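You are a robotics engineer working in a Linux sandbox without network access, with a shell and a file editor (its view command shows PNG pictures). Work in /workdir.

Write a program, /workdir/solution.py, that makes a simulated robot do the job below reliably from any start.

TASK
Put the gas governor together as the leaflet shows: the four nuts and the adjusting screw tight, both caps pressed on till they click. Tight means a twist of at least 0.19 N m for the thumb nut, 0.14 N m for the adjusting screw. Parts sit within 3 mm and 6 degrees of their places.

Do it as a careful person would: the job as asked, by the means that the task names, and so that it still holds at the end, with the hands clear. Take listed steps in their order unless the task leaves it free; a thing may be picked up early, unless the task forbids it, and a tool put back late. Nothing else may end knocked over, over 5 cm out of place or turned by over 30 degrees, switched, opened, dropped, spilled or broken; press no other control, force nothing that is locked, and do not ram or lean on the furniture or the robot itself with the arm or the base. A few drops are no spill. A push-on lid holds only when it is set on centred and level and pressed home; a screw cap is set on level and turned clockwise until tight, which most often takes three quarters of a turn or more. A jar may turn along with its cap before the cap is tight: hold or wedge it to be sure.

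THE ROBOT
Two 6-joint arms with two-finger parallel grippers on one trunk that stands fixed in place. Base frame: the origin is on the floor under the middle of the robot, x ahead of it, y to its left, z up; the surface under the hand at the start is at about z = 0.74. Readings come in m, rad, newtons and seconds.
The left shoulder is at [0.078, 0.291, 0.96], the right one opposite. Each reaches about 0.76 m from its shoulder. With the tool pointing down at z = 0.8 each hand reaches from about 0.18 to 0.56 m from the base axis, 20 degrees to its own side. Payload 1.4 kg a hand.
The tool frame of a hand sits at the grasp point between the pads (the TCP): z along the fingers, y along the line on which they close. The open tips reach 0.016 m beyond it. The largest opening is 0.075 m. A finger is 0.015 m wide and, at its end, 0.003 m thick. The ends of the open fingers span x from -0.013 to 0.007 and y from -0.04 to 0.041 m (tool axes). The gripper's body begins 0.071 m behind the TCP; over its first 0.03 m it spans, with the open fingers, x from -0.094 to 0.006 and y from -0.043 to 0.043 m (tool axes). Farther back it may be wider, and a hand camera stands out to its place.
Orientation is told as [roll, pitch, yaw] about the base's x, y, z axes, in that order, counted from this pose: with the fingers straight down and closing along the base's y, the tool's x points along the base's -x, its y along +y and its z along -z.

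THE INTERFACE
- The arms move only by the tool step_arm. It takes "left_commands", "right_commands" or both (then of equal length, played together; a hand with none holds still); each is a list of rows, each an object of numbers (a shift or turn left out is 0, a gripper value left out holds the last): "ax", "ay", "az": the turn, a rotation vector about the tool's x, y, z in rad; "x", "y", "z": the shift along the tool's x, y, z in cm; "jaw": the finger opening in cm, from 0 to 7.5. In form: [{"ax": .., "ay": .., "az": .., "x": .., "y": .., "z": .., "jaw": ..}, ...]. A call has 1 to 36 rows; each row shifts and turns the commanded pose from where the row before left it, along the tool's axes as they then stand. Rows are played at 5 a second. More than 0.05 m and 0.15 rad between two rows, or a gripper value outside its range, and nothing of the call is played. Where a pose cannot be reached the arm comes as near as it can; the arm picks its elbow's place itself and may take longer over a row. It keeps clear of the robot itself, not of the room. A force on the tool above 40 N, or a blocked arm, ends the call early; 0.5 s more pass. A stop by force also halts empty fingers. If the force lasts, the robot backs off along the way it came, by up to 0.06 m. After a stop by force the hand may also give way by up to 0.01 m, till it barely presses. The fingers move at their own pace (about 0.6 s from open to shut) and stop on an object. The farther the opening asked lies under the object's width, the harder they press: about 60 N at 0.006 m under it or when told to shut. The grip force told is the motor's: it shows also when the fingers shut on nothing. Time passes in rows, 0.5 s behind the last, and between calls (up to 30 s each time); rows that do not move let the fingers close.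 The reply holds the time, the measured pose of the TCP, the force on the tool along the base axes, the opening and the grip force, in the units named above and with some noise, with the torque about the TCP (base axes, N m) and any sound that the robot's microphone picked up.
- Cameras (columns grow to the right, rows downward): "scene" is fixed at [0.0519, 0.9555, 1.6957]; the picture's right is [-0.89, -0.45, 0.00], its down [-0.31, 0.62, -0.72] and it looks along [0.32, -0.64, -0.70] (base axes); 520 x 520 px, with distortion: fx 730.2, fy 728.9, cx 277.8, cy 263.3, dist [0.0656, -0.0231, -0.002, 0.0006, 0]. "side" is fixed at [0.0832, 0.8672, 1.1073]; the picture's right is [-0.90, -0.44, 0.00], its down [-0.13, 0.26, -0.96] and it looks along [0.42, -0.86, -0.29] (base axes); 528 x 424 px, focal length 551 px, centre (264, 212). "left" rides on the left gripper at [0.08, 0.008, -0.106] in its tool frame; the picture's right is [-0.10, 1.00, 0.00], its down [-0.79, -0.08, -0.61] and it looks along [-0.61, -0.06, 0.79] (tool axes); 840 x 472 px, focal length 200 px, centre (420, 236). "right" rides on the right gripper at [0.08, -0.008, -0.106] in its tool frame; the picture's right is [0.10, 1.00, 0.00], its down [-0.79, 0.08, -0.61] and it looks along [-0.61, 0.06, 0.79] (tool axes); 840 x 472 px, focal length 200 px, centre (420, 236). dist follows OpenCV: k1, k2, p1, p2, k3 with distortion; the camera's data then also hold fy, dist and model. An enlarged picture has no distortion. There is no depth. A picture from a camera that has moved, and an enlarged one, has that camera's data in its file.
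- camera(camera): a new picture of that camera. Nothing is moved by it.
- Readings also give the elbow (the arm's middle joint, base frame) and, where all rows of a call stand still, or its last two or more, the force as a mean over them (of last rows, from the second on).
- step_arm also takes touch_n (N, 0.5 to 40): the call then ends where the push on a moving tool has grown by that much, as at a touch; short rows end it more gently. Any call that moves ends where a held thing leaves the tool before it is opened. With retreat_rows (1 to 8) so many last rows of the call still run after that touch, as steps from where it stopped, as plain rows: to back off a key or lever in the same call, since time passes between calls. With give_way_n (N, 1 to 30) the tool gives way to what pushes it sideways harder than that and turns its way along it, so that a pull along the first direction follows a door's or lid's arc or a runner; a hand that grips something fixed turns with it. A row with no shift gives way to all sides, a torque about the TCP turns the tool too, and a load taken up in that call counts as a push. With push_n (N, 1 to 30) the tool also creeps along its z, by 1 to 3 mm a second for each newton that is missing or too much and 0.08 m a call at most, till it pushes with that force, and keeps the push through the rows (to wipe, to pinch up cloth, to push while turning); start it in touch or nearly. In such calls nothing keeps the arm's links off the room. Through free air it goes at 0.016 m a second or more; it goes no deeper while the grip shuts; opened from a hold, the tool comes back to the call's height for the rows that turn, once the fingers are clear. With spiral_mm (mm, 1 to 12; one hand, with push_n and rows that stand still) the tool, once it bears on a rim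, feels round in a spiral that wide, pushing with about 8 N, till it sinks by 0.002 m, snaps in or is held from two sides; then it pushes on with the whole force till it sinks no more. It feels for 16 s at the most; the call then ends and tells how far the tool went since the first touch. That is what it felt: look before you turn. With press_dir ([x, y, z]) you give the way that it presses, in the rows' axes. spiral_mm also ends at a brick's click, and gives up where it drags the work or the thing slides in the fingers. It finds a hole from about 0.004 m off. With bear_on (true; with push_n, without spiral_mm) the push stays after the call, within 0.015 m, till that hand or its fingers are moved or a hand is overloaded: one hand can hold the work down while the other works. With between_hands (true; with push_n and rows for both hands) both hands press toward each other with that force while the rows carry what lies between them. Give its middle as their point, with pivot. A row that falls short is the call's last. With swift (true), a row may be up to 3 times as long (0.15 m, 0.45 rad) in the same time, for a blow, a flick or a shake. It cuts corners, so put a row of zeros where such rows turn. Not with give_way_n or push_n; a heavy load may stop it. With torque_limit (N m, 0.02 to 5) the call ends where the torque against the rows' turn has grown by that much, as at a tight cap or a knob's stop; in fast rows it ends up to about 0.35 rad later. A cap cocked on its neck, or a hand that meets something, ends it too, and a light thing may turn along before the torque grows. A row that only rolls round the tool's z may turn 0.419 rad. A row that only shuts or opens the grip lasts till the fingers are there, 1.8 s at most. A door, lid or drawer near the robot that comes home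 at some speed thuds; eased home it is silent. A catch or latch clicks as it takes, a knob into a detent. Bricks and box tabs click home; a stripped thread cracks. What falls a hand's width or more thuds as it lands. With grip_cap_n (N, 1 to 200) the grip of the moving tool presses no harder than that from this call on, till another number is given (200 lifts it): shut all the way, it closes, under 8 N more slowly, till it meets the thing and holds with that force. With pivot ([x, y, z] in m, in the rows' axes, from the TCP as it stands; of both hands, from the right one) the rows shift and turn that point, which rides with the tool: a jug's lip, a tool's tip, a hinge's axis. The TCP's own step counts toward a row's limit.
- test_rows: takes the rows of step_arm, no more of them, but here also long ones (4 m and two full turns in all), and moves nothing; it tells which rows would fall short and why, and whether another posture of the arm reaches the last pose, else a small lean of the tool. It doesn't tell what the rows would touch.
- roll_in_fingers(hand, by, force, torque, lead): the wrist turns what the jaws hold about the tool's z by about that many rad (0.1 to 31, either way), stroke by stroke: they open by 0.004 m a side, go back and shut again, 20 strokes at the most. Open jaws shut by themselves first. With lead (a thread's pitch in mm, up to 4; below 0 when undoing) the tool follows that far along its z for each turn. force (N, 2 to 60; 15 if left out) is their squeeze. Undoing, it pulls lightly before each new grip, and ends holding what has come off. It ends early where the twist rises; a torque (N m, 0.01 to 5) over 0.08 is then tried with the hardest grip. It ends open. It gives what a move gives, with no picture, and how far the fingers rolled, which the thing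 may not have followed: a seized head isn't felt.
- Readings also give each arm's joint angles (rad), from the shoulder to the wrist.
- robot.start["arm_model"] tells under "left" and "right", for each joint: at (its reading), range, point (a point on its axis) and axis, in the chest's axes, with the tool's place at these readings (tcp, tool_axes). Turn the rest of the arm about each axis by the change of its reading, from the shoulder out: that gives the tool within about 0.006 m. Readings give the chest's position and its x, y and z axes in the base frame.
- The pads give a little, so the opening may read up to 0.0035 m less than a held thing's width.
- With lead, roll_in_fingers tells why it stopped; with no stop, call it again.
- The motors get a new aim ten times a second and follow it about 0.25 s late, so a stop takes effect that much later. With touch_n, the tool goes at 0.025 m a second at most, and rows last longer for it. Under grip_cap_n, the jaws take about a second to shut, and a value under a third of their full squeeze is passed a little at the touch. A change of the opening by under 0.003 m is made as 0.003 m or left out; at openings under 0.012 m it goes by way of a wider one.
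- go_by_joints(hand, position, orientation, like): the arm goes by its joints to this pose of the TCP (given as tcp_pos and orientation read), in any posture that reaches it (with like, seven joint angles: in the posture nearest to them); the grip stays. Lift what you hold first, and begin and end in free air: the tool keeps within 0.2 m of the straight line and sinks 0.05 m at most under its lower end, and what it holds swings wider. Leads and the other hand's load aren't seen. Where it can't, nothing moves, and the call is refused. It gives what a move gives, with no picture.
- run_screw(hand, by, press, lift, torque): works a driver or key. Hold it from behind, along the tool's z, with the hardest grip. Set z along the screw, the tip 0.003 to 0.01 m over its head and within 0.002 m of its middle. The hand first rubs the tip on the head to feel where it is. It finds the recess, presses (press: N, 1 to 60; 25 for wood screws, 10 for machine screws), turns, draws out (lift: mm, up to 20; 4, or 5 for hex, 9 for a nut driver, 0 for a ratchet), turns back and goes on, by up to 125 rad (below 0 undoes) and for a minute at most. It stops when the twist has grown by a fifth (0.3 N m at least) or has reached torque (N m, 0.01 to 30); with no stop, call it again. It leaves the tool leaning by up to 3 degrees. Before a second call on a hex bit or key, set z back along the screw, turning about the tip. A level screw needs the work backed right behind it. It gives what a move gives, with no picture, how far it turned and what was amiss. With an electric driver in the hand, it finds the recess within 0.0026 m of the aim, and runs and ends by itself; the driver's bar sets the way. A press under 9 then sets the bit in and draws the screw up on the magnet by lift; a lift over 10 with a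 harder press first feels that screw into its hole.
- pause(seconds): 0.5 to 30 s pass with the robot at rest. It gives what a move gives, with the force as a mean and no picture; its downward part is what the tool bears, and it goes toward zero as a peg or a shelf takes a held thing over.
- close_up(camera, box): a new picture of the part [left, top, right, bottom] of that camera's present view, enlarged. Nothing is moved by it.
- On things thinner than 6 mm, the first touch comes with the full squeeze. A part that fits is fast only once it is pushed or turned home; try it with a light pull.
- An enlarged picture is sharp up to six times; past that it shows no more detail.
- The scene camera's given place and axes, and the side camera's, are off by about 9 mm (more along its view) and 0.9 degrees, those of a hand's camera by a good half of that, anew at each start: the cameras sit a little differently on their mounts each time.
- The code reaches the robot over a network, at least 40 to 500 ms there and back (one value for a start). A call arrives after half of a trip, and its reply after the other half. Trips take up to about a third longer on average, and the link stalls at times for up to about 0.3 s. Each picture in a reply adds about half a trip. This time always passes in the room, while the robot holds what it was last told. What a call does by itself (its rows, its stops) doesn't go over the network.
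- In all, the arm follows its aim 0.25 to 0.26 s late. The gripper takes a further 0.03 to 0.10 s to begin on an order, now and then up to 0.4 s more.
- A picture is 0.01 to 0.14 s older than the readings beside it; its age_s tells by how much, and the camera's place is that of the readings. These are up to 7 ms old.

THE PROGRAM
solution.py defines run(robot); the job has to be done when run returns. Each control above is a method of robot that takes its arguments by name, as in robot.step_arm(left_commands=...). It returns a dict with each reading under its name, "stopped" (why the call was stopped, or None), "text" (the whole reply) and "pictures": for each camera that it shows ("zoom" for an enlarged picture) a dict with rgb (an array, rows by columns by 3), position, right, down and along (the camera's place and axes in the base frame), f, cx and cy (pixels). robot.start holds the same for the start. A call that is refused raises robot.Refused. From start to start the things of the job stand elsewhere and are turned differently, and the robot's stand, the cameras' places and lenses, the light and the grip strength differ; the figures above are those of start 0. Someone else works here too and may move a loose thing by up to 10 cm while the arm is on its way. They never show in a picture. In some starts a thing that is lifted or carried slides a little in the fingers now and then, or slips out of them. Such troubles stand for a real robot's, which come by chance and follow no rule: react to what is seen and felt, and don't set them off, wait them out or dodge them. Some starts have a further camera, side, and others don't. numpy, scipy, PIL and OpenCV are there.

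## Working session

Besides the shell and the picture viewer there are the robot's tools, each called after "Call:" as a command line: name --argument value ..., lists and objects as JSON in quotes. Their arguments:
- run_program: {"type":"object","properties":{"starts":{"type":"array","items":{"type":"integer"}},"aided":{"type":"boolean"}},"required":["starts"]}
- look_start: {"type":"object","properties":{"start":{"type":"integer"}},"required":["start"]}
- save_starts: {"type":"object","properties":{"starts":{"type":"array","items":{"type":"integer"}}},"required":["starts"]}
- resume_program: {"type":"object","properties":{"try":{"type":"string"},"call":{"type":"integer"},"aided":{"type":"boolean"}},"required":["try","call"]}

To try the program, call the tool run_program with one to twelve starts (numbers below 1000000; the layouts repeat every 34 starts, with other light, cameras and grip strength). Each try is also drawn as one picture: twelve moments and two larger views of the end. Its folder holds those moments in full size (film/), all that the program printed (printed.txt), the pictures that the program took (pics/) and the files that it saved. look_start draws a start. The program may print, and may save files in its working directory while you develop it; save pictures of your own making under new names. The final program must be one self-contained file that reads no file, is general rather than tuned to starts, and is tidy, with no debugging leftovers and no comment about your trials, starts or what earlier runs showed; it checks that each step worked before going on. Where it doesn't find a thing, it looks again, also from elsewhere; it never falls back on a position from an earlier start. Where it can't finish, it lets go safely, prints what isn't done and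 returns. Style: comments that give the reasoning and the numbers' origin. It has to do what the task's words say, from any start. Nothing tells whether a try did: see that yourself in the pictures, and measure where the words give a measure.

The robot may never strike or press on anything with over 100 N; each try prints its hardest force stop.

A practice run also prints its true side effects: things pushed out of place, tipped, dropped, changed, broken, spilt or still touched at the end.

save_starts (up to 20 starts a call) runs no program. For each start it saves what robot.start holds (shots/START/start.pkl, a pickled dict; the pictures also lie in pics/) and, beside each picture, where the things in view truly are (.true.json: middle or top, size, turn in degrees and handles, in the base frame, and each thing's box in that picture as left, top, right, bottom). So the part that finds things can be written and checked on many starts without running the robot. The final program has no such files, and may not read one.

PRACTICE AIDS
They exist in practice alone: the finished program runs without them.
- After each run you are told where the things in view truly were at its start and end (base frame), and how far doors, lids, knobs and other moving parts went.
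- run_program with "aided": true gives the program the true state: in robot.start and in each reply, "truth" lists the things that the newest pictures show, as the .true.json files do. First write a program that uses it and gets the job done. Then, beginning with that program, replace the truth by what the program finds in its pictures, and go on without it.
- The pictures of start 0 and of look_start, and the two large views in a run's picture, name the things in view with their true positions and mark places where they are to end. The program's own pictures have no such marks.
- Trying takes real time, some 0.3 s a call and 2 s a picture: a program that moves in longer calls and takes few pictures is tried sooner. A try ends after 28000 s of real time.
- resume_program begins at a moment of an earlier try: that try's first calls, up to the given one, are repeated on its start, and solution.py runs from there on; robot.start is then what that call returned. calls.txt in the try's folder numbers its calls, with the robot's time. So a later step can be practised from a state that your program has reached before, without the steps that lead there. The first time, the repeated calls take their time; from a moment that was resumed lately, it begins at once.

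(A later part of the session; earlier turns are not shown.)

```bash
cd /workdir; ls; wc -l src/*; cat src/10_geometry* src/20_shapes*
```

```text
dev
pics
runs
shots
solution.py
src
start0
tools
view
   103 src/10_geometry.py
   235 src/20_shapes.py
   191 src/30_fitting.py
   249 src/40_arm.py
   162 src/50_bench.py
   361 src/60_handling.py
   172 src/70_survey.py
   494 src/80_assembly.py
  1967 total
import math
from contextlib import contextmanager

import cv2
import numpy as np
from scipy import ndimage
from scipy.optimize import least_squares

# Lengths are in mm and angles in rad throughout; the robot's m and cm are converted in Arm.
TABLE = 740.0  # height of the bench, from the task
UP = np.array([0.0, 0.0, 1.0])


class Trouble(Exception):
    """A step did not work out."""


# ---------------------------------------------------------------- rigid motions

def rotation(vector):
    return cv2.Rodrigues(np.asarray(vector, float))[0]


def rotvec(matrix):
    """Rotation vector of a matrix; OpenCV's own rounds small turns off to zero."""
    axis = 0.5 * np.array([matrix[2, 1] - matrix[1, 2], matrix[0, 2] - matrix[2, 0], matrix[1, 0] - matrix[0, 1]])
    sine, cosine = np.linalg.norm(axis), 0.5 * (np.trace(matrix) - 1)
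    if cosine < -0.9:
        return cv2.Rodrigues(np.ascontiguousarray(matrix))[0].ravel()
    return axis * (math.atan2(sine, cosine) / sine if sine > 1e-9 else 1.0)


def about_z(angle):
    return rotation([0, 0, angle])


def unit(v):
    v = np.asarray(v, float)
    return v / (np.linalg.norm(v, axis=-1, keepdims=True) + 1e-12)


def turn_onto(a, b):
    """The shortest turn that takes the direction a to b."""
    axis = np.cross(a, b)
    return rotation(unit(axis) * math.atan2(np.linalg.norm(axis), np.dot(a, b)))


def wrap(angle, period=2 * math.pi):
    return (angle + period / 2) % period - period / 2


def orthonormal(matrix):
    u, _, v = np.linalg.svd(np.array(matrix, float))
    return u @ v


class Pose:
    """A frame: axes R (columns) and origin t. `a @ b` chains frames or maps points."""

    def __init__(self, t=(0, 0, 0), R=None):
        self.t = np.array(t, float)
        self.R = np.eye(3) if R is None else np.array(R, float)

    def __matmul__(self, other):
        if isinstance(other, Pose):
            return Pose(self.R @ other.t + self.t, self.R @ other.R)
        return np.asarray(other, float) @ self.R.T + self.t

    def inv(self):
        return Pose(-self.R.T @ self.t, self.R.T)

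    def moved(self, shift):
        return Pose(self.t + shift, self.R)

    def raised(self, height):
        return self.moved(UP * height)

    @property
    def yaw(self):
        return math.atan2(self.R[1, 0] - self.R[0, 1], self.R[0, 0] + self.R[1, 1])

    @property
    def azimuth(self):
        """The way that its z leans."""
        return math.atan2(self.R[1, 2], self.R[0, 2])

    @property
    def lean(self):
        return math.acos(np.clip(self.R[2, 2], -1, 1))


def standing(xy, yaw=0.0):
    return Pose([xy[0], xy[1], TABLE], about_z(yaw))


def pointing_down(heading, tilt=0.0):
    """Tool axes with the camera looking along `heading`, the fingers leaning that way by `tilt`."""
    return about_z(heading) @ rotation([0, -tilt, 0]) @ np.diag([-1.0, 1.0, -1.0])


def heading_of(tool):
    return math.atan2(-tool.R[0, 1], tool.R[1, 1])


# ---------------------------------------------------------------- shapes
# All sizes were measured in enlarged pictures of the parts. A part's frame has its origin in the
# middle of its foot and z up its axis, the way it stands on the bench and sits in the governor.

SKIN = 0.2  # solids are shrunk by this much, so that an edge is not hidden by its own faces


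class Shape:
    """Edges that show in pictures, and the solid that hides what lies behind it."""

    def __init__(self, radius, height, symmetry=0.0):
        self.radius, self.height, self.symmetry = radius, height, symmetry  # symmetry 0: round
        self.edges, self.walls, self.solids = [], [], []
        self.posts = []  # upright cylinders (x, y, radius, top) that together wrap it

    @property
    def size(self):
        """Radius of the ball round its middle that holds it."""
        return math.hypot(self.radius, self.height / 2)

    @property
    def yaw_doubt(self):
        return 0.1 if self.symmetry else 1e-4

    def yaws(self, turn, step=0.05, lean=0.0):
        """The turns about the vertical that are worth trying, up to `turn` either way."""
        return np.arange(-turn, turn + step / 2, step) if self.symmetry or math.sin(lean) > 0.7 else [0.0]

    def doubts(self, pose, shift, lean):
        """Sigmas along its own axes when it is at rest: its height is known better than its place, and
        it turns only about the vertical."""
        up = abs(pose.R[2])
        return np.r_[shift * (1 - 0.6 * up), lean + 0.15 * up[:2], self.yaw_doubt]

    def leaning(self, lean):
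        """Its pose with its axis leaning toward +x, its middle over the origin and its lowest point at z = 0."""
        lowest = min(0, *(z * math.cos(lean) - r * math.sin(lean) for _, _, r, z in self.posts))
        return Pose([-self.height / 2 * math.sin(lean), 0, -lowest], rotation([0, lean, 0]))

    def line(self, a, b, spacing=3.0):
        a, b = np.array(a, float), np.array(b, float)
        n = max(2, round(np.linalg.norm(b - a) / spacing))
        along = 0.06 + 0.88 * (np.arange(n) + 0.5) / n
        self.edges.append(np.c_[a + along[:, None] * (b - a), np.tile(unit(b - a), (n, 1))])
        return self

    def polygon(self, corners, z, spacing=3.0):
        for a, b in zip(corners, np.roll(corners, -1, 0)):
            self.line([*a, z], [*b, z], spacing)
        return self

    def ring(self, r, z, at=(0, 0)):
        n = int(np.clip(4 * r, 12, 56))
        a = (np.arange(n) + 0.5) * 2 * np.pi / n
        c, s = np.cos(a), np.sin(a)
        self.edges.append(np.c_[at[0] + r * c, at[1] + r * s, np.full(n, z), -s, c, 0 * a])
        return self

    def turned(self, profile, bore=0.0, at=(0, 0), no_edge=()):
        """A round solid from its (radius, height) corners, bottom to top, with a bore through it."""
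        radii, heights = np.array(profile, float).T
        for i, (r, z) in enumerate(profile):
            self.posts.append((*at, r, z))
            if i not in no_edge:
                self.ring(r, z, at)
            if i and r == radii[i - 1] and z - heights[i - 1] > 3:
                self.walls.append((*at, r, heights[i - 1], z))
        if bore and 'bore' not in no_edge:
            self.ring(bore, heights[-1], at)
        steps = heights + 1e-4 * np.arange(len(heights))

        def solid(x, y, z):
            r = np.hypot(x - at[0], y - at[1])
            return (r < np.interp(z + SKIN, steps, radii, 0, 0) - SKIN) & (r > (bore + SKIN if bore else -1))
        self.solids.append(solid)
        return self

    def plate(self, half, thickness, hole=0.0, hollow=lambda r, z: False):
        """A square with 6 mm cut off its corners, and holes for the studs."""
        cut = half - 6
        corners = [(half, cut), (cut, half), (-cut, half), (-half, cut),
                   (-half, -cut), (-cut, -half), (cut, -half), (half, -cut)]
        self.polygon(corners, thickness)
        self.posts += [(x * k, y * k, half - 39 * k + 1, thickness) for x, y in STUDS for k in (0.5, 1)]
        self.posts.append((0, 0, half, thickness))
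        if thickness > 3:
            self.polygon(corners, 0, 8.0)
        if thickness > 20:
            for corner in corners:
                self.line([*corner, 0], [*corner, thickness], 6.0)
        for stud in STUDS if hole else []:
            self.ring(hole, thickness, stud)
        self.solids.append(lambda x, y, z: (np.maximum(abs(x), abs(y)) < half - SKIN)
                           & (abs(x) + abs(y) < half + cut - SKIN) & (z > 0) & (z < thickness - SKIN)
                           & np.logical_not(hollow(np.hypot(x, y), z)))
        return self

    def plus(self, other, offset):
        """This shape with another one fixed to it."""
        dx, dy, dz = offset
        both = Shape(self.radius, max(self.height, dz + other.height), self.symmetry)
        both.edges = self.edges + [e + [dx, dy, dz, 0, 0, 0] for e in other.edges]
        both.walls = self.walls + [(x + dx, y + dy, r, a + dz, b + dz) for x, y, r, a, b in other.walls]
        both.posts = self.posts + [(x + dx, y + dy, r, top + dz) for x, y, r, top in other.posts]
        both.solids = self.solids + [lambda x, y, z: other.contains(np.stack([x - dx, y - dy, z - dz], -1))]
        return both

    def squashed(self, along, factor):
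        """This shape, made narrower in one direction."""
        narrow = np.eye(3) + (factor - 1) * np.outer(along, along)
        thin = Shape(self.radius, self.height, self.symmetry)
        thin.edges = [np.c_[e[:, :3] @ narrow, unit(e[:, 3:] @ narrow)] for e in self.edges]
        thin.solids = [lambda x, y, z: self.contains(np.stack([x, y, z], -1) @ np.linalg.inv(narrow))]
        return thin

    def contains(self, points):
        near = ((np.hypot(points[..., 0], points[..., 1]) < self.radius + 1)
                & (points[..., 2] > -1) & (points[..., 2] < self.height + 1))
        inside = np.zeros(near.shape, bool)
        x, y, z = points[near].T
        inside[near] = np.any([solid(x, y, z) for solid in self.solids], 0)
        return inside

    def blocks(self):
        """Points whose convex hull wraps it."""
        return [np.vstack(self.edges)[:, :3]]

    def outline(self, eye):
        """Points and directions of all edges, with the cylinders' flanks as seen from `eye`."""
        flanks = Shape(0, 0)
        for x, y, r, z0, z1 in self.walls:
            dx, dy = eye[0] - x, eye[1] - y
            half = math.acos(min(1.0, r / (math.hypot(dx, dy) + 1e-9)))
            for a in math.atan2(dy, dx) + np.array([half, -half]):
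                foot = x + r * math.cos(a), y + r * math.sin(a)
                flanks.line([*foot, z0], [*foot, z1], 2.2)
        rows = np.vstack(self.edges + flanks.edges)
        return rows[:, :3], rows[:, 3:]


STUDS = [(39.0, 39.0), (-39.0, 39.0), (-39.0, -39.0), (39.0, -39.0)]
STUD_TOP = 70.0
NIPPLE = (64.0, 0.0)  # the test point, on the port along the body's +x
NIPPLE_TOP = 54.0


def body_shape():
    body = Shape(78, STUD_TOP, 2 * math.pi)
    body.plate(50, 46, hollow=lambda r, z: ((r < 33) & (z > 38 - SKIN)) | ((r < 19 + SKIN) & (z > 12)))
    recess = [(33 * math.cos(a), 33 * math.sin(a)) for a in np.arange(16) * math.pi / 8]
    body.polygon(recess, 46, 4.0).polygon(recess, 38, 4.0).ring(18.9, 38)
    for stud in STUDS:
        body.turned([(3, 46), (3, 68), (1.7, STUD_TOP)], at=stud, no_edge=(0, 1))
    hexagon = [(21 * math.cos(a), 20 + 21 * math.sin(a)) for a in np.arange(6) * math.pi / 3]
    for side in (1, -1):
        body.posts.append((56 * side, 0, 27, 38))
        for a, b in zip(hexagon, np.roll(hexagon, 1, 0)):
            body.line([50 * side, *a], [73.9 * side, *a], 4.0).line([73.9 * side, *a], [73.9 * side, *b], 4.0)
    body.solids.append(lambda x, y, z: (abs(x) > 49) & (abs(x) < 73.9 - SKIN) & (abs(z - 20) < 18.2 - SKIN)
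                       & (0.866 * abs(y) + 0.5 * abs(z - 20) < 18.2 - SKIN))
    return body.turned([(6.5, 38), (6.5, 42), (3.9, 42), (3.9, 52.5), (2.9, NIPPLE_TOP)], at=NIPPLE,
                       no_edge=(0, 1, 2, 3))


SHAPES = {
    'body': body_shape(),
    'filter ring': Shape(18.4, 33).turned([(18.4, 1.4), (18.4, 31.5), (18.05, 33)], bore=15.35,
                                          no_edge=(1, 'bore')).ring(14.05, 32.1),
    'valve spindle': Shape(13.5, 44).turned([(13.45, 1.9), (13.45, 5.8), (6.2, 5.8), (6.2, 33.8), (3.95, 33.8),
                                             (3.95, 41.4), (2.5, 44)]),
    'diaphragm': Shape(66, 19.5, math.pi / 2).plate(49.5, 2, hole=3.6).turned(
        [(13.4, 2), (13.4, 14), (7.9, 14), (7.9, 17.8), (6.45, 19.5)]),
    'spring': Shape(12, 38).turned([(11.55, 1.7), (11.55, 36.3)], bore=8.5),
    'spring button': Shape(13, 15).turned([(8, 0), (8, 5), (13, 5), (13, 13), (11.5, 15)], no_edge=(0, 1)),
    'cover': Shape(67, 71, math.pi / 2).plate(50, 6, hole=3.3, hollow=lambda r, z: r < 15).turned(
        [(34.8, 6), (17.85, 20.7), (17.85, 70.5)], bore=14.3),
    'thumb nut': Shape(12.6, 13).turned([(8, 0), (8, 4.3), (12.6, 4.3), (12.6, 11.5), (12.1, 12.25), (11.75, 13)],
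                                        bore=4.1, no_edge=(0, 1, 3)).ring(3.28, 12),
    'adjusting screw': Shape(14.4, 25).turned([(14.4, 1.4), (14.4, 10.9), (12.6, 10.9), (12.6, 23), (12.15, 23.9),
                                               (11, 25)], no_edge=(2, 3)),
    'dust cap': Shape(21.6, 27).turned([(21.55, 0), (21.55, 25.4), (20, 27)]),
    'test point cap': Shape(7.5, 18).turned([(7.5, 0.3), (7.5, 16), (6, 18)]),
}


class Gripper:
    """The hand in the tool frame: two triangular plates, straight on the camera's side, and their slide."""

    TIP = 16.0
    THICKNESS = [0, 27, 61, 70], [2.7, 7.6, 20.6, 23]  # of a finger, by the height over its tip
    BACK = [0, 21, 46, 58, 66], [6.5, 22.4, 46.4, 64, 94]  # how far it reaches along -x there
    size, height = 86.0, -100.0  # a ball of this radius, half that far up, holds all that the camera sees of it

    def __init__(self, opening):
        self.half = opening / 2

    def outline(self):
        drawn = Shape(45, 0)
        for side in (1, -1):
            outer = [(6, 2.64, 15), (5.74, 7.61, -11.5), (7.1, 20.6, -45)]
            inner = [(5, 0.19, 16), (-6.45, 0.17, 16), (-22.4, 0.18, -5), (-46.4, 2.15, -30)]
            apex = [(5.5, 1.0, 15.6), (5.5, 2.0, 15.6)]
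            for chain, spacing in ((outer, 2.0), (inner, 2.5), (apex, 0.25)):
                points = [(x, side * (self.half + y), z) for x, y, z in chain]
                    drawn.line(a, b, spacing)
        return drawn

    def contains(self, points, margin=0.6):
        x, out, up = points[..., 0], abs(points[..., 1]) - self.half, self.TIP - points[..., 2]
        finger = ((up > -margin) & (out > 0.4 - margin) & (out < np.interp(up, *self.THICKNESS) + margin)
                  & (x < 6.3 + margin) & (x > -np.interp(up, *self.BACK) - margin))
        return finger | (up > 69 - margin) & (out < max(23, 45 - self.half) + margin) & (x < 8 + margin)

    def hull(self):
        """Points on the fingers, the slide, the wrist and the camera with its rod."""
        points = []
        for up in (0, 5, 10, 16, 23, 31, 40, 49, 58, 66):
            back, thickness = np.interp(up, *self.BACK), np.interp(up, *self.THICKNESS)
            points += [(x, side * (self.half + out), self.TIP - up) for side in (1, -1) for out in (0, thickness)
                       for x in np.linspace(-back, 6, int(back / 12) + 3)]
        points += [(x, y, -68) for x in np.linspace(-94, 8, 8) for y in np.linspace(-48, 48, 7)]
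        points += [(-44 + 50 * math.cos(a), 50 * math.sin(a), z) for a in np.arange(8) * math.pi / 4
                   for z in (-110, -170)]
        points += [(x, y, -112 + z) for x, z in ((20, 10), (45, 10), (65, 0), (76, 16), (87, 23), (98, 12), (109, 0))
                   for y in (-26, -9, 9, 26)]
        return np.array(points, float)

    def blocks(self):
        """The convex pieces that hide the view from the hand's camera: each finger, and all behind them."""
        points = self.hull()
        fingers = points[points[:, 2] > -60]
        slide = [(x, y, z) for x, z in ((8, -52), (-100, -48), (-100, -150), (8, -130)) for y in (-62, 62)]
        return fingers[fingers[:, 1] > 0], fingers[fingers[:, 1] < 0], np.array(slide, float)
```

```bash
cd /workdir; cat src/30_fitting*
```

```text
# ---------------------------------------------------------------- fitting shapes to pictures

def camera_of(picture):
    return Pose(1000 * np.array(picture['position']), orthonormal([picture[k] for k in ('right', 'down', 'along')]).T)


class View:
    """A picture, with the camera's frame (x right, y down, z ahead) as well as it is known."""

    def __init__(self, picture, camera, blockers=()):
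        self.rgb, self.camera, self.blockers = picture['rgb'], camera, list(blockers)
        self.f = picture['f']
        self.centre = np.array([picture['cx'], picture['cy']]) - 0.5
        self.size = np.array(self.rgb.shape[1::-1])
        self._smooth = None

    @property
    def smooth(self):
        """Lightly smoothed, with dark tones lifted, so that black parts show against black fingers."""
        if self._smooth is None:
            blurred = cv2.GaussianBlur(self.rgb.astype(np.float32), (0, 0), 0.9)
            self._smooth = 255 * ((blurred + 8) / 263) ** np.float32(0.7)
        return self._smooth

    @property
    def tones(self):
        """Per pixel, as logarithms that exposure leaves alone: green excess, red over blue, and brightness."""
        r, g, b = np.log(cv2.GaussianBlur(self.rgb.astype(np.float32), (0, 0), 0.7) + 6).transpose(2, 0, 1)
        return np.dstack([g - (r + b) / 2, (r - b) / 2, (r + g + b) / 3])

    def project(self, points):
        seen = self.camera.inv() @ points
        return seen[..., :2] / np.maximum(seen[..., 2:], 1.0) * self.f + self.centre

    def covered(self, *clouds):
        """The pixels that the convex hulls of these sets of points cover."""
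        mask = np.zeros(self.rgb.shape[:2], np.uint8)
        for points in clouds:
            cv2.fillConvexPoly(mask, cv2.convexHull(np.round(self.project(points)).astype(np.int32)), 1)
        return mask > 0

    def within(self, pixels, border=3):
        return np.all((pixels > border) & (pixels < self.size - 1 - border), -1)

    def scale(self, point):
        """Pixels per mm at a point."""
        return self.f / max((self.camera.inv() @ point)[2], 1.0)

    def unhidden(self, points, solids):
        """Walks along each line of sight where it passes a solid, to see if that is in the way."""
        rays = self.camera.t - points
        length = np.linalg.norm(rays, axis=1)[:, None]
        rays = rays / length
        clear = np.ones(len(points), bool)
        for solid, pose in solids:
            centre = pose @ [0, 0, solid.height / 2]
            size = solid.size
            passing = ((centre - points) * rays).sum(1)[:, None]
            near = clear & (np.linalg.norm(points + passing * rays - centre, axis=1) < size)
            steps = np.c_[np.tile(np.arange(0.7, 8, 0.6), (near.sum(), 1)),
                          np.clip(passing[near] + np.arange(-size, size, 1.6), 0.7, length[near])]
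            path = points[near, None] + rays[near, None] * steps[..., None]
            clear[near] = ~solid.contains(pose.inv() @ path).any(1)
        return clear

    def visible_edges(self, shape, pose, others=()):
        points, directions = shape.outline(pose.inv() @ self.camera.t)
        solids = ([(shape, pose)] if shape.solids else []) + list(others) + self.blockers
        keep = self.unhidden(pose @ points, solids)
        return points[keep], directions[keep]

    def edge_pixels(self, pose, points, directions):
        """The pixels of edge points, and the edges' normals there."""
        pixels = self.project(pose @ points)
        along = unit(self.project(pose @ (points + 0.05 * directions)) - pixels)
        return pixels, along[:, ::-1] * [1, -1]

    def crossings(self, pixels, normals, reach):
        """Where the colour steps along each normal (px), and how surely each step is an edge (0 to 1)."""
        s = np.arange(-reach - 1, reach + 1.01, 0.5)
        line = pixels[:, None] + normals[:, None] * s[:, None]
        profile = 0
        for aside in (-2, -1, 0, 1, 2):
            spots = (line + aside * (normals[:, ::-1] * [1, -1])[:, None]).astype(np.float32)
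            profile = profile + cv2.remap(self.smooth, spots[..., 0], spots[..., 1], cv2.INTER_CUBIC,
                                          borderMode=cv2.BORDER_REPLICATE) / 5
        slope = np.linalg.norm(profile[:, 2:] - profile[:, :-2], axis=2)
        before, here, after = slope[:, :-2], slope[:, 1:-1], slope[:, 2:]
        offsets = s[2:-2] + 0.25 * np.clip((before - after) / np.minimum(before - 2 * here + after, -1e-6), -1, 1)
        # The mat's grain gives slopes of up to 4 grey levels a pixel, real edges 8 and more.
        return offsets, np.where((here >= before) & (here >= after), here ** 2 / (here ** 2 + 6.0 ** 2), 0)


class Fit:
    def __init__(self, pose, support, shown, spread=None):
        self.pose = pose
        self.support = support  # how much of the outline that should show was found, 0 to 1
        self.shown = shown  # number of edge points that should show
        self.spread = spread  # covariance of the pose: shifts and turns along its own axes


def edge_field(view, centre, half, shrink):
    """Edge directions round a pixel as doubled-angle vectors, so that a dot product compares them."""
    n = int(half / shrink)
    to_picture = np.array([[shrink, 0, centre[0] - n * shrink], [0, shrink, centre[1] - n * shrink]], float)
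    source = view.smooth if shrink < 1.3 else cv2.GaussianBlur(view.smooth, (0, 0), 0.45 * shrink)
    patch = cv2.warpAffine(source, to_picture, (2 * n + 1, 2 * n + 1), borderMode=cv2.BORDER_REPLICATE,
                           flags=cv2.INTER_LINEAR | cv2.WARP_INVERSE_MAP)
    gx, gy = cv2.Sobel(patch, -1, 1, 0) / 8, cv2.Sobel(patch, -1, 0, 1) / 8
    energy = (gx * gx + gy * gy).sum(2) + (7.0 + 1.5 * shrink) ** 2
    field = np.dstack([(gx * gx - gy * gy).sum(2) / energy, (2 * gx * gy).sum(2) / energy])
    return cv2.GaussianBlur(field.astype(np.float32), (0, 0), 0.7), n


def search(view, shape, pose, reach, others=(), yaws=(0.0,), ranges=(1.0,), keep=1):
    """Slides the outline over the picture, by up to `reach` mm, turned by `yaws` and moved along the
    line of sight by the factors `ranges`. Returns the best few poses."""
    middle = pose @ [0, 0, shape.height / 2]
    scale, centre = view.scale(middle), view.project(middle)
    shrink = max(1.0, scale * max(shape.radius, reach / 2, 18) / 45)
    slide = int(reach * scale / shrink) + 1
    field, n = edge_field(view, centre, 1.9 * shape.size * scale / min(ranges) + (slide + 2) * shrink, shrink)
    planes = np.ascontiguousarray(field.transpose(2, 0, 1))
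    windows = np.lib.stride_tricks.sliding_window_view(planes, (2 * slide + 1,) * 2, (1, 2))
    found = []
    for yaw in yaws:
        turned = Pose(middle, about_z(yaw)) @ pose.moved(-middle)
        points, directions = view.visible_edges(shape, turned, others)
        stride = len(points) // 160 + 1
        for factor in ranges if len(points) > 10 else ():
            trial = turned.moved((middle - view.camera.t) * (factor - 1))
            pixels, normals = view.edge_pixels(trial, points[::stride], directions[::stride])
            cells = np.clip(np.round((pixels - centre) / shrink).astype(int) + n - slide, 0, 2 * (n - slide))
            score = np.zeros((2 * slide + 1,) * 2, np.float32)
            for (u, v), (a, b) in zip(cells, normals):
                score += windows[0, v, u] * np.float32(a * a - b * b) + windows[1, v, u] * np.float32(2 * a * b)
            v, u = np.unravel_index(score.argmax(), score.shape)
            shift = view.camera.R @ np.array([u - slide, v - slide, 0]) * shrink * factor / scale
            found.append((score[v, u] / len(cells), trial.moved(shift)))
    return [pose for _, pose in sorted(found, key=lambda item: -item[0])[:keep]]


def refine(view, shape, pose, sigmas, others=(), prior=None, reach=2.0):
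    """Pulls the outline onto the picture's edges within `reach` mm. `sigmas` tell how far the pose may
    be from `prior`: shifts and turns along its own axes, about the shape's middle."""
    middle = Pose([0, 0, shape.height / 2])
    prior = (prior or pose) @ middle
    stiffness = np.diag(1 / np.square(sigmas))
    scale = view.scale(pose @ middle.t)
    fine = max(0.6, 0.12 * scale)  # px: the meshes' facets stray about 0.1 mm from true circles
    start = max(reach * scale, 3.0)
    for span, widths in ((start, [start / 2, start / 3, start / 5]), (4 * fine, [2 * fine, 1.4 * fine, fine, fine])):
        points, directions = view.visible_edges(shape, pose, others)
        pixels, normals = view.edge_pixels(pose, points, directions)
        keep = view.within(pixels)
        if keep.sum() < 12:
            return Fit(pose, 0.0, 0)
        points, pixels, normals = points[keep], pixels[keep], normals[keep]
        offsets, sureness = view.crossings(pixels, normals, span)
        rows = np.arange(len(points))
        for width in np.maximum(widths, fine):
            def across(p):
                return ((view.project(p @ points) - pixels) * normals).sum(1)

            def nudged(d):
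                return pose @ middle @ Pose(d[:3], rotation(d[3:])) @ middle.inv()
            now = across(pose)
            misses = offsets - now[:, None]
            pull = sureness * np.exp(-0.5 * (misses / width) ** 2)
            best = pull.argmax(1)
            miss, pull = misses[rows, best], pull[rows, best]
            # Neighbouring points err alike, hence a doubt of 1.5 widths for each of them.
            weight = pull / (1.5 * width) ** 2
            slopes = np.array([(across(nudged(d)) - now) / 1e-4 for d in 1e-4 * np.eye(6)]).T
            astray = (pose @ middle).inv() @ prior
            information = slopes.T @ (slopes * weight[:, None]) + stiffness
            step = np.linalg.solve(information, slopes.T @ (weight * miss)
                                   + stiffness @ np.r_[astray.t, rotvec(astray.R)])
            pose = nudged(step)
    return Fit(pose, float(pull.mean()), len(points), np.linalg.inv(information))


def locate(view, shape, pose, reach, sigmas, others=(), yaws=(0.0,), ranges=(1.0,), keep=2, level=False):
    """The best fit of a shape that is expected near `pose`, and at about that height if `level`."""
    fits = [Fit(pose, 0.0, 0)]
    for start in search(view, shape, pose, reach, others, yaws, ranges, keep):
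        sight = start.t - view.camera.t
        prior = start.moved(sight * (pose.t[2] - start.t[2]) / sight[2]) if level else start
        fits.append(refine(view, shape, start, sigmas, others, prior, max(1.2, shape.radius / 25)))
    return max(fits, key=lambda fit: fit.support)
```

```bash
cd /workdir; cat src/40_arm* src/50_bench*
```

```text
# ---------------------------------------------------------------- the arms
# Link lengths and joint ranges are those of robot.start['arm_model']. The angles used here are the
# same for both arms: bearing, shoulder, elbow, wrist pitch, wrist yaw and roll.

SHOULDER = (20.0, 960.0)  # out from the arm's upright axis, and height
UPPER_ARM, FOREARM, FOREARM_RISE, WRIST = 264.0, 252.2, 0.2402, 74.0
HAND = np.array([44.0, 0.0, 166.3])  # from the wrist's centre to the TCP, in the tool frame
LOWEST = np.array([-1.6, -1.536, FOREARM_RISE + 0.3, -1.536, -1.536, -2.059])
HIGHEST = np.array([1.6, 2.059, 3.054, 1.536, 1.536, 2.059])
BEND = 0.55  # with the elbow straighter than this, a mm of reach takes so much angle that the arm hunts
USUAL = np.array([0.0, 0.5, 1.6, 1.0, 0.0, 0.0])


def forward(angles, base):
    bearing, shoulder, elbow, pitch, yaw, roll = angles
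    slope, hang = shoulder + elbow - math.pi / 2 - FOREARM_RISE, shoulder + elbow + pitch - math.pi
    out = SHOULDER[0] + UPPER_ARM * math.sin(shoulder) + FOREARM * math.cos(slope) - WRIST * math.sin(hang)
    z = SHOULDER[1] + UPPER_ARM * math.cos(shoulder) - FOREARM * math.sin(slope) - WRIST * math.cos(hang)
    axes = about_z(bearing) @ rotation([0, hang, 0]) @ rotation([yaw, 0, 0]) @ pointing_down(roll)
    return Pose(axes @ HAND + [base[0] + out * math.cos(bearing), base[1] + out * math.sin(bearing), z], axes)


def inverse(pose, base):
    """The angles for a pose. Beyond reach the elbow comes out overstretched, below its range."""
    x, y, z = pose.t - pose.R @ HAND - [*base, 0]
    bearing = math.atan2(y, x)
    axes = about_z(-bearing) @ pose.R
    hang = math.atan2(-axes[0, 2], -axes[2, 2])
    out, up = math.hypot(x, y) + WRIST * math.sin(hang) - SHOULDER[0], z + WRIST * math.cos(hang) - SHOULDER[1]
    cosine = (out ** 2 + up ** 2 - UPPER_ARM ** 2 - FOREARM ** 2) / (2 * UPPER_ARM * FOREARM)
    bend = math.acos(max(cosine, -1)) if cosine < 1 else 1 - cosine
    shoulder = math.atan2(out, up) - math.atan2(FOREARM * math.sin(bend), UPPER_ARM + FOREARM * math.cos(bend))
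    elbow = bend + FOREARM_RISE
    return np.array([bearing, shoulder, elbow, hang + math.pi - shoulder - elbow,
                     math.asin(np.clip(axes[1, 2], -1, 1)), math.atan2(-axes[1, 0], axes[1, 1])])


class Link:
    """The robot and its latest reply."""

    def __init__(self, robot):
        self.robot, self.reply, self.rested = robot, robot.start, True
        self.heard = ''  # the sounds since this was last cleared

    def call(self, control, **arguments):
        try:
            self.reply = getattr(self.robot, control)(**arguments)
        except self.robot.Refused as refusal:
            raise Trouble(f'a move was refused ({refusal})') from refusal
        self.rested = control == 'pause'
        self.heard += ''.join(line for line in self.reply['text'].splitlines() if line.startswith('heard'))
        return self.reply

    def rest(self):
        """Pictures are a little older than the readings, so the two agree only once the arms are still."""
        if not self.rested:
            self.call('pause', seconds=0.5)


class Arm:
    """One arm. `read` is the tool's frame by the motors, `pose` the same with what the camera has
    taught about their error. All moves are given in the corrected terms."""

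    # The error has an offset and a gain for each joint, a shift, and a turn of the camera about the
    # TCP. These are their likely sizes: the task tells of 2 to 6 degrees, most of it in the wrist.
    DOUBT = np.r_[0.012, 0.015, 0.015, 0.05, 0.04, 0.07, [0.012] * 6, [12.0] * 3, [0.007] * 3]

    def __init__(self, link, name):
        self.link, self.name = link, name
        self.side = 1 if name == 'left' else -1
        self.base = np.array([60.0, 300.0 * self.side])
        picture = link.robot.start['pictures'][name]
        self.mount = self.read.inv() @ camera_of(picture)
        self.lens = {key: picture[key] for key in ('f', 'cx', 'cy')}
        self.error = np.zeros(len(self.DOUBT))
        self.grasp = None  # how the fingers hold a thing, if they do

    # readings

    def reading(self, key):
        return np.array(self.link.reply[f'{self.name}_{key}'])

    @property
    def read(self):
        roll, pitch, yaw = self.reading('orientation')
        turn = about_z(yaw) @ rotation([0, pitch, 0]) @ rotation([roll, 0, 0])
        return Pose(1000 * self.reading('tcp_pos'), turn @ pointing_down(0))

    @property
    def opening(self):
        return 1000 * float(self.reading('opening'))

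    @property
    def pose(self):
        return self.corrected(self.read, self.error)

    @property
    def held(self):
        return self.grasp and self.grasp.thing

    # kinematics

    def corrected(self, read, error):
        angles = inverse(read, self.base)
        true = forward(angles + error[:6] + error[6:12] * (angles - USUAL), self.base)
        return (true @ forward(angles, self.base).inv() @ read).moved(error[12:15])

    def camera(self, read, error):
        return self.corrected(read, error) @ Pose(R=rotation(error[15:])) @ self.mount

    def angles(self, pose):
        """What the motors read when the tool truly has this pose."""
        true = inverse(pose.moved(-self.error[12:15]), self.base)
        return USUAL + (true - USUAL - self.error[:6]) / (1 + self.error[6:12])

    def as_read(self, pose):
        return forward(self.angles(pose), self.base)

    def margin(self, pose):
        """How far (rad) the joints stay from their limits; negative if the pose is out of reach."""
        angles = self.angles(pose)
        return min((angles - LOWEST).min(), (HIGHEST - angles).min())

    def bend(self, pose):
        return self.angles(pose)[2] - FOREARM_RISE

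    def bearing(self, point):
        return math.atan2(point[1] - self.base[1], point[0] - self.base[0])

    def distance(self, point):
        return math.hypot(point[0] - self.base[0], point[1] - self.base[1])

    def drawn_in(self, pose):
        """The pose, brought as much nearer to the arm's base as it takes to reach it."""
        inward = 4 * unit([*(self.base - pose.t[:2]), 0])
        while self.distance(pose.t) > 280:
            angles = self.angles(pose)
            if angles[2] > LOWEST[2] + 0.04 and angles[3] < HIGHEST[3] - 0.035:
                break
            pose = pose.moved(inward)
        return pose

    # moves

    def play(self, steps, opening=None, origin=None, **options):
        """Runs through readings in turn, a row for each; a number among them is an opening for the jaws.
        Rows add to the last command, so starting from the present reading makes up for any lag. Where
        the hand is held fast that would build up force, and the last command is given as `origin`."""
        rows, last = [], origin or self.read
        for step in steps:
            if isinstance(step, Pose):
                change, last = last.inv() @ step, step
                rows.append(dict(zip(('x', 'y', 'z', 'ax', 'ay', 'az'),
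                                     map(float, [*change.t / 10, *rotvec(change.R)]))))
            else:
                rows.append({'jaw': float(step) / 10})
        if opening is not None:
            rows[0]['jaw'] = float(np.clip(opening, 0, 75)) / 10
        for first in range(0, len(rows), 36):
            reply = self.link.call('step_arm', **{f'{self.name}_commands': rows[first:first + 36]}, **options)
            if reply['stopped']:
                break
        return reply

    def line(self, pose, stride=30.0, **options):
        """Moves straight to a pose by at most `stride` mm a row. The tool turns as it would if the
        joints went evenly, which takes the roll the way round that its range allows."""
        start, first, last = self.read, inverse(self.read, self.base), self.angles(pose)
        shift = forward(last, self.base).t - start.t
        # The three pitch joints turn the tool by their sum; a row may turn 0.15 rad.
        change = last - first
        turn = math.hypot(abs(change[0]) + abs(change[5]), abs(change[1:4].sum()) + abs(change[4]))
        n = max(1, math.ceil(max(np.linalg.norm(shift), max(turn, abs(change[2])) * 30 / 0.14) / stride))
        return self.play([Pose(start.t + shift * k / n, forward(first + change * k / n, self.base).R)
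                          for k in range(1, n + 1)], **options)

    def settle(self, pose, within=0.5, **options):
        """The soft joints stop short by some mm, so the rest of the way is asked for again."""
        for _ in range(4):
            reply = self.line(pose, **options)
            miss = self.pose.inv() @ pose
            if reply['stopped'] or np.linalg.norm(miss.t) < within and np.linalg.norm(rotvec(miss.R)) < within / 60:
                break
        return reply

    def jaws(self, opening, **options):
        return self.play([opening], **options)

    # pictures

    def look(self, point=None, span=None):
        """A picture from the hand's camera: all of it, or enlarged to show `span` mm round a point."""
        self.link.rest()
        camera = self.camera(self.read, self.error)
        if point is None:
            picture = self.link.robot.camera(camera=self.name)['pictures'][self.name]
        else:
            seen = camera.inv() @ point
            depth = max(seen[2], 30.0)
            middle = np.array([self.lens['cx'], self.lens['cy']])
            zoom = np.clip(middle[1] * depth / (self.lens['f'] * span), 1.1, 6.0)
            half = np.floor(middle / zoom)
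            centre = np.round(np.clip(seen[:2] / depth * self.lens['f'] + middle, half, 2 * middle - half))
            box = [int(v) for v in (*(centre - half), *(centre + half))]
            picture = self.link.robot.close_up(camera=self.name, box=box)['pictures']['zoom']
        load = [(self.held.shape, self.pose @ self.grasp.grip)] if self.grasp else []
        return View(picture, camera, [(Gripper(self.opening), self.pose)] + load)

    def aimed(self, place, target, twist=0.0):
        """The tool's pose with its camera at `place` and a free view of `target`. The fingers begin 31
        degrees off the tool's z, so the tool leans until the target is at most 22 degrees off it."""
        sight = unit(target - place)
        bearing = self.bearing(place)
        axes = pointing_down(bearing + np.clip(wrap(math.atan2(sight[1], sight[0]) + twist - bearing), -1.7, 1.7))
        axes = rotation(unit(np.cross(-UP, sight)) * max(0.0, math.acos(-sight[2]) - 0.38)) @ axes
        return Pose(place - axes @ self.mount.t, axes)

    def calibrate_mount(self):
        """The camera sits some 5 mm off its given place. The outline of the fingers tells where."""
        for opening in (50, 65, 35):
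            self.jaws(opening)
            view = self.look(self.pose @ [0, 0, -5], 45)
            view.blockers = []
            fit = locate(view, Gripper(self.opening).outline(), self.pose, 16, [6, 6, 6, 0.01, 0.002, 0.01],
                         ranges=np.arange(0.91, 1.1, 0.015), keep=3)
            if fit.support > 0.6:
                self.mount = fit.pose.inv() @ view.camera
                return
        raise Trouble(f'the {self.name} camera does not show its fingers')

    def calibrate(self, sightings, landmark, fixed):
        """Fits the error to sightings (reading, pose in the camera's frame) of a thing that stands level
        on the bench. Its place is fitted too unless it is `fixed`, and is returned."""
        def place(x):
            return landmark if fixed else standing(landmark.t[:2] + 100 * x[-3:-1], landmark.yaw + x[-1])

        def misses(x):
            # Whatever the joints' errors, the task puts the fingertips only some mm from their reading.
            usual = forward(USUAL, self.base)
            rows = [np.r_[x[:12], (self.corrected(usual, x[:-3] * self.DOUBT).t - usual.t) / 6, x[15:]]]
            for read, seen in sightings:
                miss = self.camera(read, x[:-3] * self.DOUBT).inv() @ place(x) @ seen.inv()
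                rows.append(np.r_[miss.t / 0.9, rotvec(miss.R) / 0.003])  # the play of the joints
            return np.concatenate(rows)
        x = least_squares(misses, np.r_[self.error / self.DOUBT, 0, 0, 0], method='lm', ftol=1e-3).x
        self.error = x[:-3] * self.DOUBT
        return place(x), abs(misses(x)[len(x):]).reshape(-1, 6).max(1)


# ---------------------------------------------------------------- what stands on the bench

# The leans (degrees) at which a part that has fallen may come to rest, other than upright. The ring
# and the spring are alike at both ends; the wide parts do not topple.
TOPPLED = {'filter ring': [90], 'valve spindle': [105], 'spring': [90], 'spring button': [90, 180],
           'thumb nut': [90, 180], 'adjusting screw': [98, 180], 'dust cap': [90, 180], 'test point cap': [90, 180]}


class Thing:
    def __init__(self, name, pose=None):
        self.name, self.shape, self.pose = name, SHAPES[name], pose
        self.leans = [0.0]  # those at which it may rest

    def forget(self):
        """It has to be looked for, and may have toppled."""
        self.pose, self.leans = None, np.radians([0] + TOPPLED.get(self.name, []))

    @property
    def toppled(self):
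        return self.pose.lean > 1.0

    def settled(self, pose):
        """How it comes to rest on the bench from a pose."""
        lean = min(self.leans, key=lambda lean: abs(lean - pose.lean))
        if not lean:
            return standing(pose.t, pose.yaw)
        return standing(pose @ [0, 0, self.shape.height / 2], pose.azimuth) @ self.shape.leaning(lean)

    @property
    def posts(self):
        posts = np.array(self.shape.posts, float)
        tops = self.pose @ posts[:, [0, 1, 3]] + np.outer(posts[:, 2], UP) * math.sin(self.pose.lean)
        return np.insert(tops, 2, posts[:, 2], 1)


def clearance(points, things):
    """The least room that points have beside or above things; negative where they are in one."""
    if not things:
        return 1000.0
    posts = np.vstack([thing.posts for thing in things])
    low, high = points.min(0), points.max(0)
    posts = posts[np.all(abs(posts[:, :2] - (low + high)[:2] / 2) < (high - low)[:2] / 2 + posts[:, 2:3] + 40, 1)]
    points = points[points[:, 2] < posts[:, 3].max(initial=0) + 40]
    beside = np.hypot(points[:, :1] - posts[:, 0], points[:, 1:2] - posts[:, 1]) - posts[:, 2]
    return np.maximum(beside, points[:, 2:] - posts[:, 3]).min(initial=40.0)


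def mat_tone(tones):
    """The mat's tone in a picture: it is the only green thing, with a green excess of 0.13 to 0.25."""
    green = (tones[..., 0] > 0.07) & (tones[..., 0] < 0.45) & (abs(tones[..., 1] + 0.03) < 0.25)
    return np.median(tones[green], 0) if green.any() else np.array([0.18, 0.0, 4.7])


def is_mat(tones, mat):
    """Grey things lack all of the mat's green excess, so the line is drawn half way. Shadows keep it."""
    off = tones - mat
    return (np.hypot(off[..., 0], 0.6 * off[..., 1]) < 0.45 * mat[0]) & (off[..., 2] > -1.0) & (off[..., 2] < 0.5)


class Plan:
    """The bench from above. Seen from several sides, only a thing's own footprint never shows mat."""

    CELL = 2.0
    POINTS = np.moveaxis(np.mgrid[41:900:CELL, -759:760:CELL, TABLE:TABLE + 1], 0, -1)[:, :, 0]

    def __init__(self, views):
        seen, bare = np.zeros((2, *self.POINTS.shape[:2]))
        for view in views:
            pixels = view.project(self.POINTS).astype(np.float32)
            hand = view.covered(*[pose @ block for solid, pose in view.blockers for block in solid.blocks()])
            hand = cv2.dilate(hand.astype(np.uint8), np.ones((7, 7), np.uint8))
            offset = self.POINTS - view.camera.t
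            steep = -offset[..., 2] / np.linalg.norm(offset, axis=2)
            shown = (view.within(pixels, 1) & (offset @ view.camera.R[:, 2] > 50) & (steep > 0.45)
                     & (cv2.remap(hand, pixels, None, cv2.INTER_NEAREST) == 0))
            tones = cv2.remap(view.tones, pixels, None, cv2.INTER_LINEAR)
            weight = shown * steep ** 5  # an error in the camera's angle tells most in a flat view
            seen += weight
            bare += weight * is_mat(tones, mat_tone(tones[shown]))
        labels, _ = ndimage.label(bare > 0.4 * seen)
        mat = labels == np.bincount(labels.ravel(), labels.ravel() > 0).argmax()
        self.covered = self.opened(~mat, 3)

    @classmethod
    def depth(cls, mask):
        """How far each cell lies inside the mask."""
        return cls.CELL * cv2.distanceTransform(mask.astype(np.uint8), cv2.DIST_L2, cv2.DIST_MASK_PRECISE)

    @classmethod
    def opened(cls, mask, radius):
        """What a disc can sweep inside the mask."""
        return mask & (cls.depth(cls.depth(mask) <= radius) <= radius + cls.CELL)

    @classmethod
    def cells(cls, points):
        index = np.round((np.asarray(points)[..., :2] - cls.POINTS[0, 0, :2]) / cls.CELL).astype(int)
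        return tuple(np.moveaxis(np.clip(index, 0, np.array(cls.POINTS.shape[:2]) - 1), -1, 0))

    @classmethod
    def under(cls, things, margin):
        mask = np.zeros(cls.POINTS.shape[:2], np.uint8)
        for x, y, radius, _ in (post for thing in things for post in thing.posts):
            cv2.circle(mask, tuple(int(i) for i in cls.cells([x, y]))[::-1], round((radius + margin) / cls.CELL), 1, -1)
        return mask > 0

    def islands(self, known, radius, least):
        """Middles of the covered patches, other than `known` things, that are too narrow for a disc of
        this radius, measure `least` mm2 or more, and have mat round most of their rim."""
        left = self.opened(self.covered & ~self.under(known, 7), 3)
        labels, _ = ndimage.label(self.opened(left & ~self.opened(left, radius), 3))
        found = []
        for label, box in enumerate(ndimage.find_objects(labels), 1):
            box = tuple(slice(max(0, side.start - 4), side.stop + 4) for side in box)
            patch = labels[box] == label
            rim = ndimage.binary_dilation(patch, iterations=3) & ~ndimage.binary_dilation(patch)
            if patch.sum() * self.CELL ** 2 >= least and self.covered[box][rim].mean() < 0.35:
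                found.append(self.POINTS[box][patch].mean(0))
        return found


class Bench:
    """The things that stand on the bench, and the room round them. One that has to be looked for has no pose."""

    def __init__(self):
        self.things = [Thing(name) for name in SHAPES for _ in range(4 if name == 'thumb nut' else 1)]
        self.body = self.things[0]  # mounted parts are added to its shape
        self.on_mat = self.unblocked = np.full(Plan.POINTS.shape[:2], -np.inf)

    def chart(self, plan, bases):
        """Notes how far each cell is from the mat's bounds, and from what stands on it: leaflet, bins, strays."""
        known = plan.under(self.others(), 7)
        labels, _ = ndimage.label(plan.covered & ~plan.opened(plan.covered & ~known, 25))
        mat = ~plan.covered | known | np.isin(labels, np.setdiff1d(labels[known], 0))

        def hull(cells):
            corners = cv2.convexHull(np.array(cells, np.int32)[:, ::-1].copy())
            return cv2.fillConvexPoly(np.zeros(mat.shape, np.uint8), corners, 1) > 0
        # Between the bench's edge and the robot there is only air.
        air = hull(np.vstack([np.argwhere(mat), np.transpose(plan.cells(bases))])) & ~hull(np.argwhere(mat))
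        blocked = plan.opened(~(mat | air), 6)
        self.on_mat = plan.depth(mat)
        self.unblocked = np.maximum(self.unblocked, plan.depth(~blocked) - plan.depth(blocked))  # furniture stays put

    def room(self, points):
        """The least room to the furniture. The bins are 120 mm high; the leaflet is higher but leans back."""
        return (self.unblocked[Plan.cells(points)] + 0.45 * np.maximum(points[:, 2] - TABLE - 130, 0)).min()

    def vacated(self, plan):
        """Things at whose places the plan shows bare mat; far from the camera, it may be 10 mm off."""
        return [thing for thing in self.others() if plan.covered[plan.under([thing], 10)].mean() < 0.05]

    def others(self, *things):
        return [thing for thing in self.things if thing.pose and thing not in things]

    def missing(self):
        return [thing for thing in self.things if not thing.pose]

    def ceiling(self):
        """A height that clears all things by 16 mm."""
        return 16 + max((thing.pose.t[2] if thing.pose else TABLE) + thing.shape.height for thing in self.things)
```

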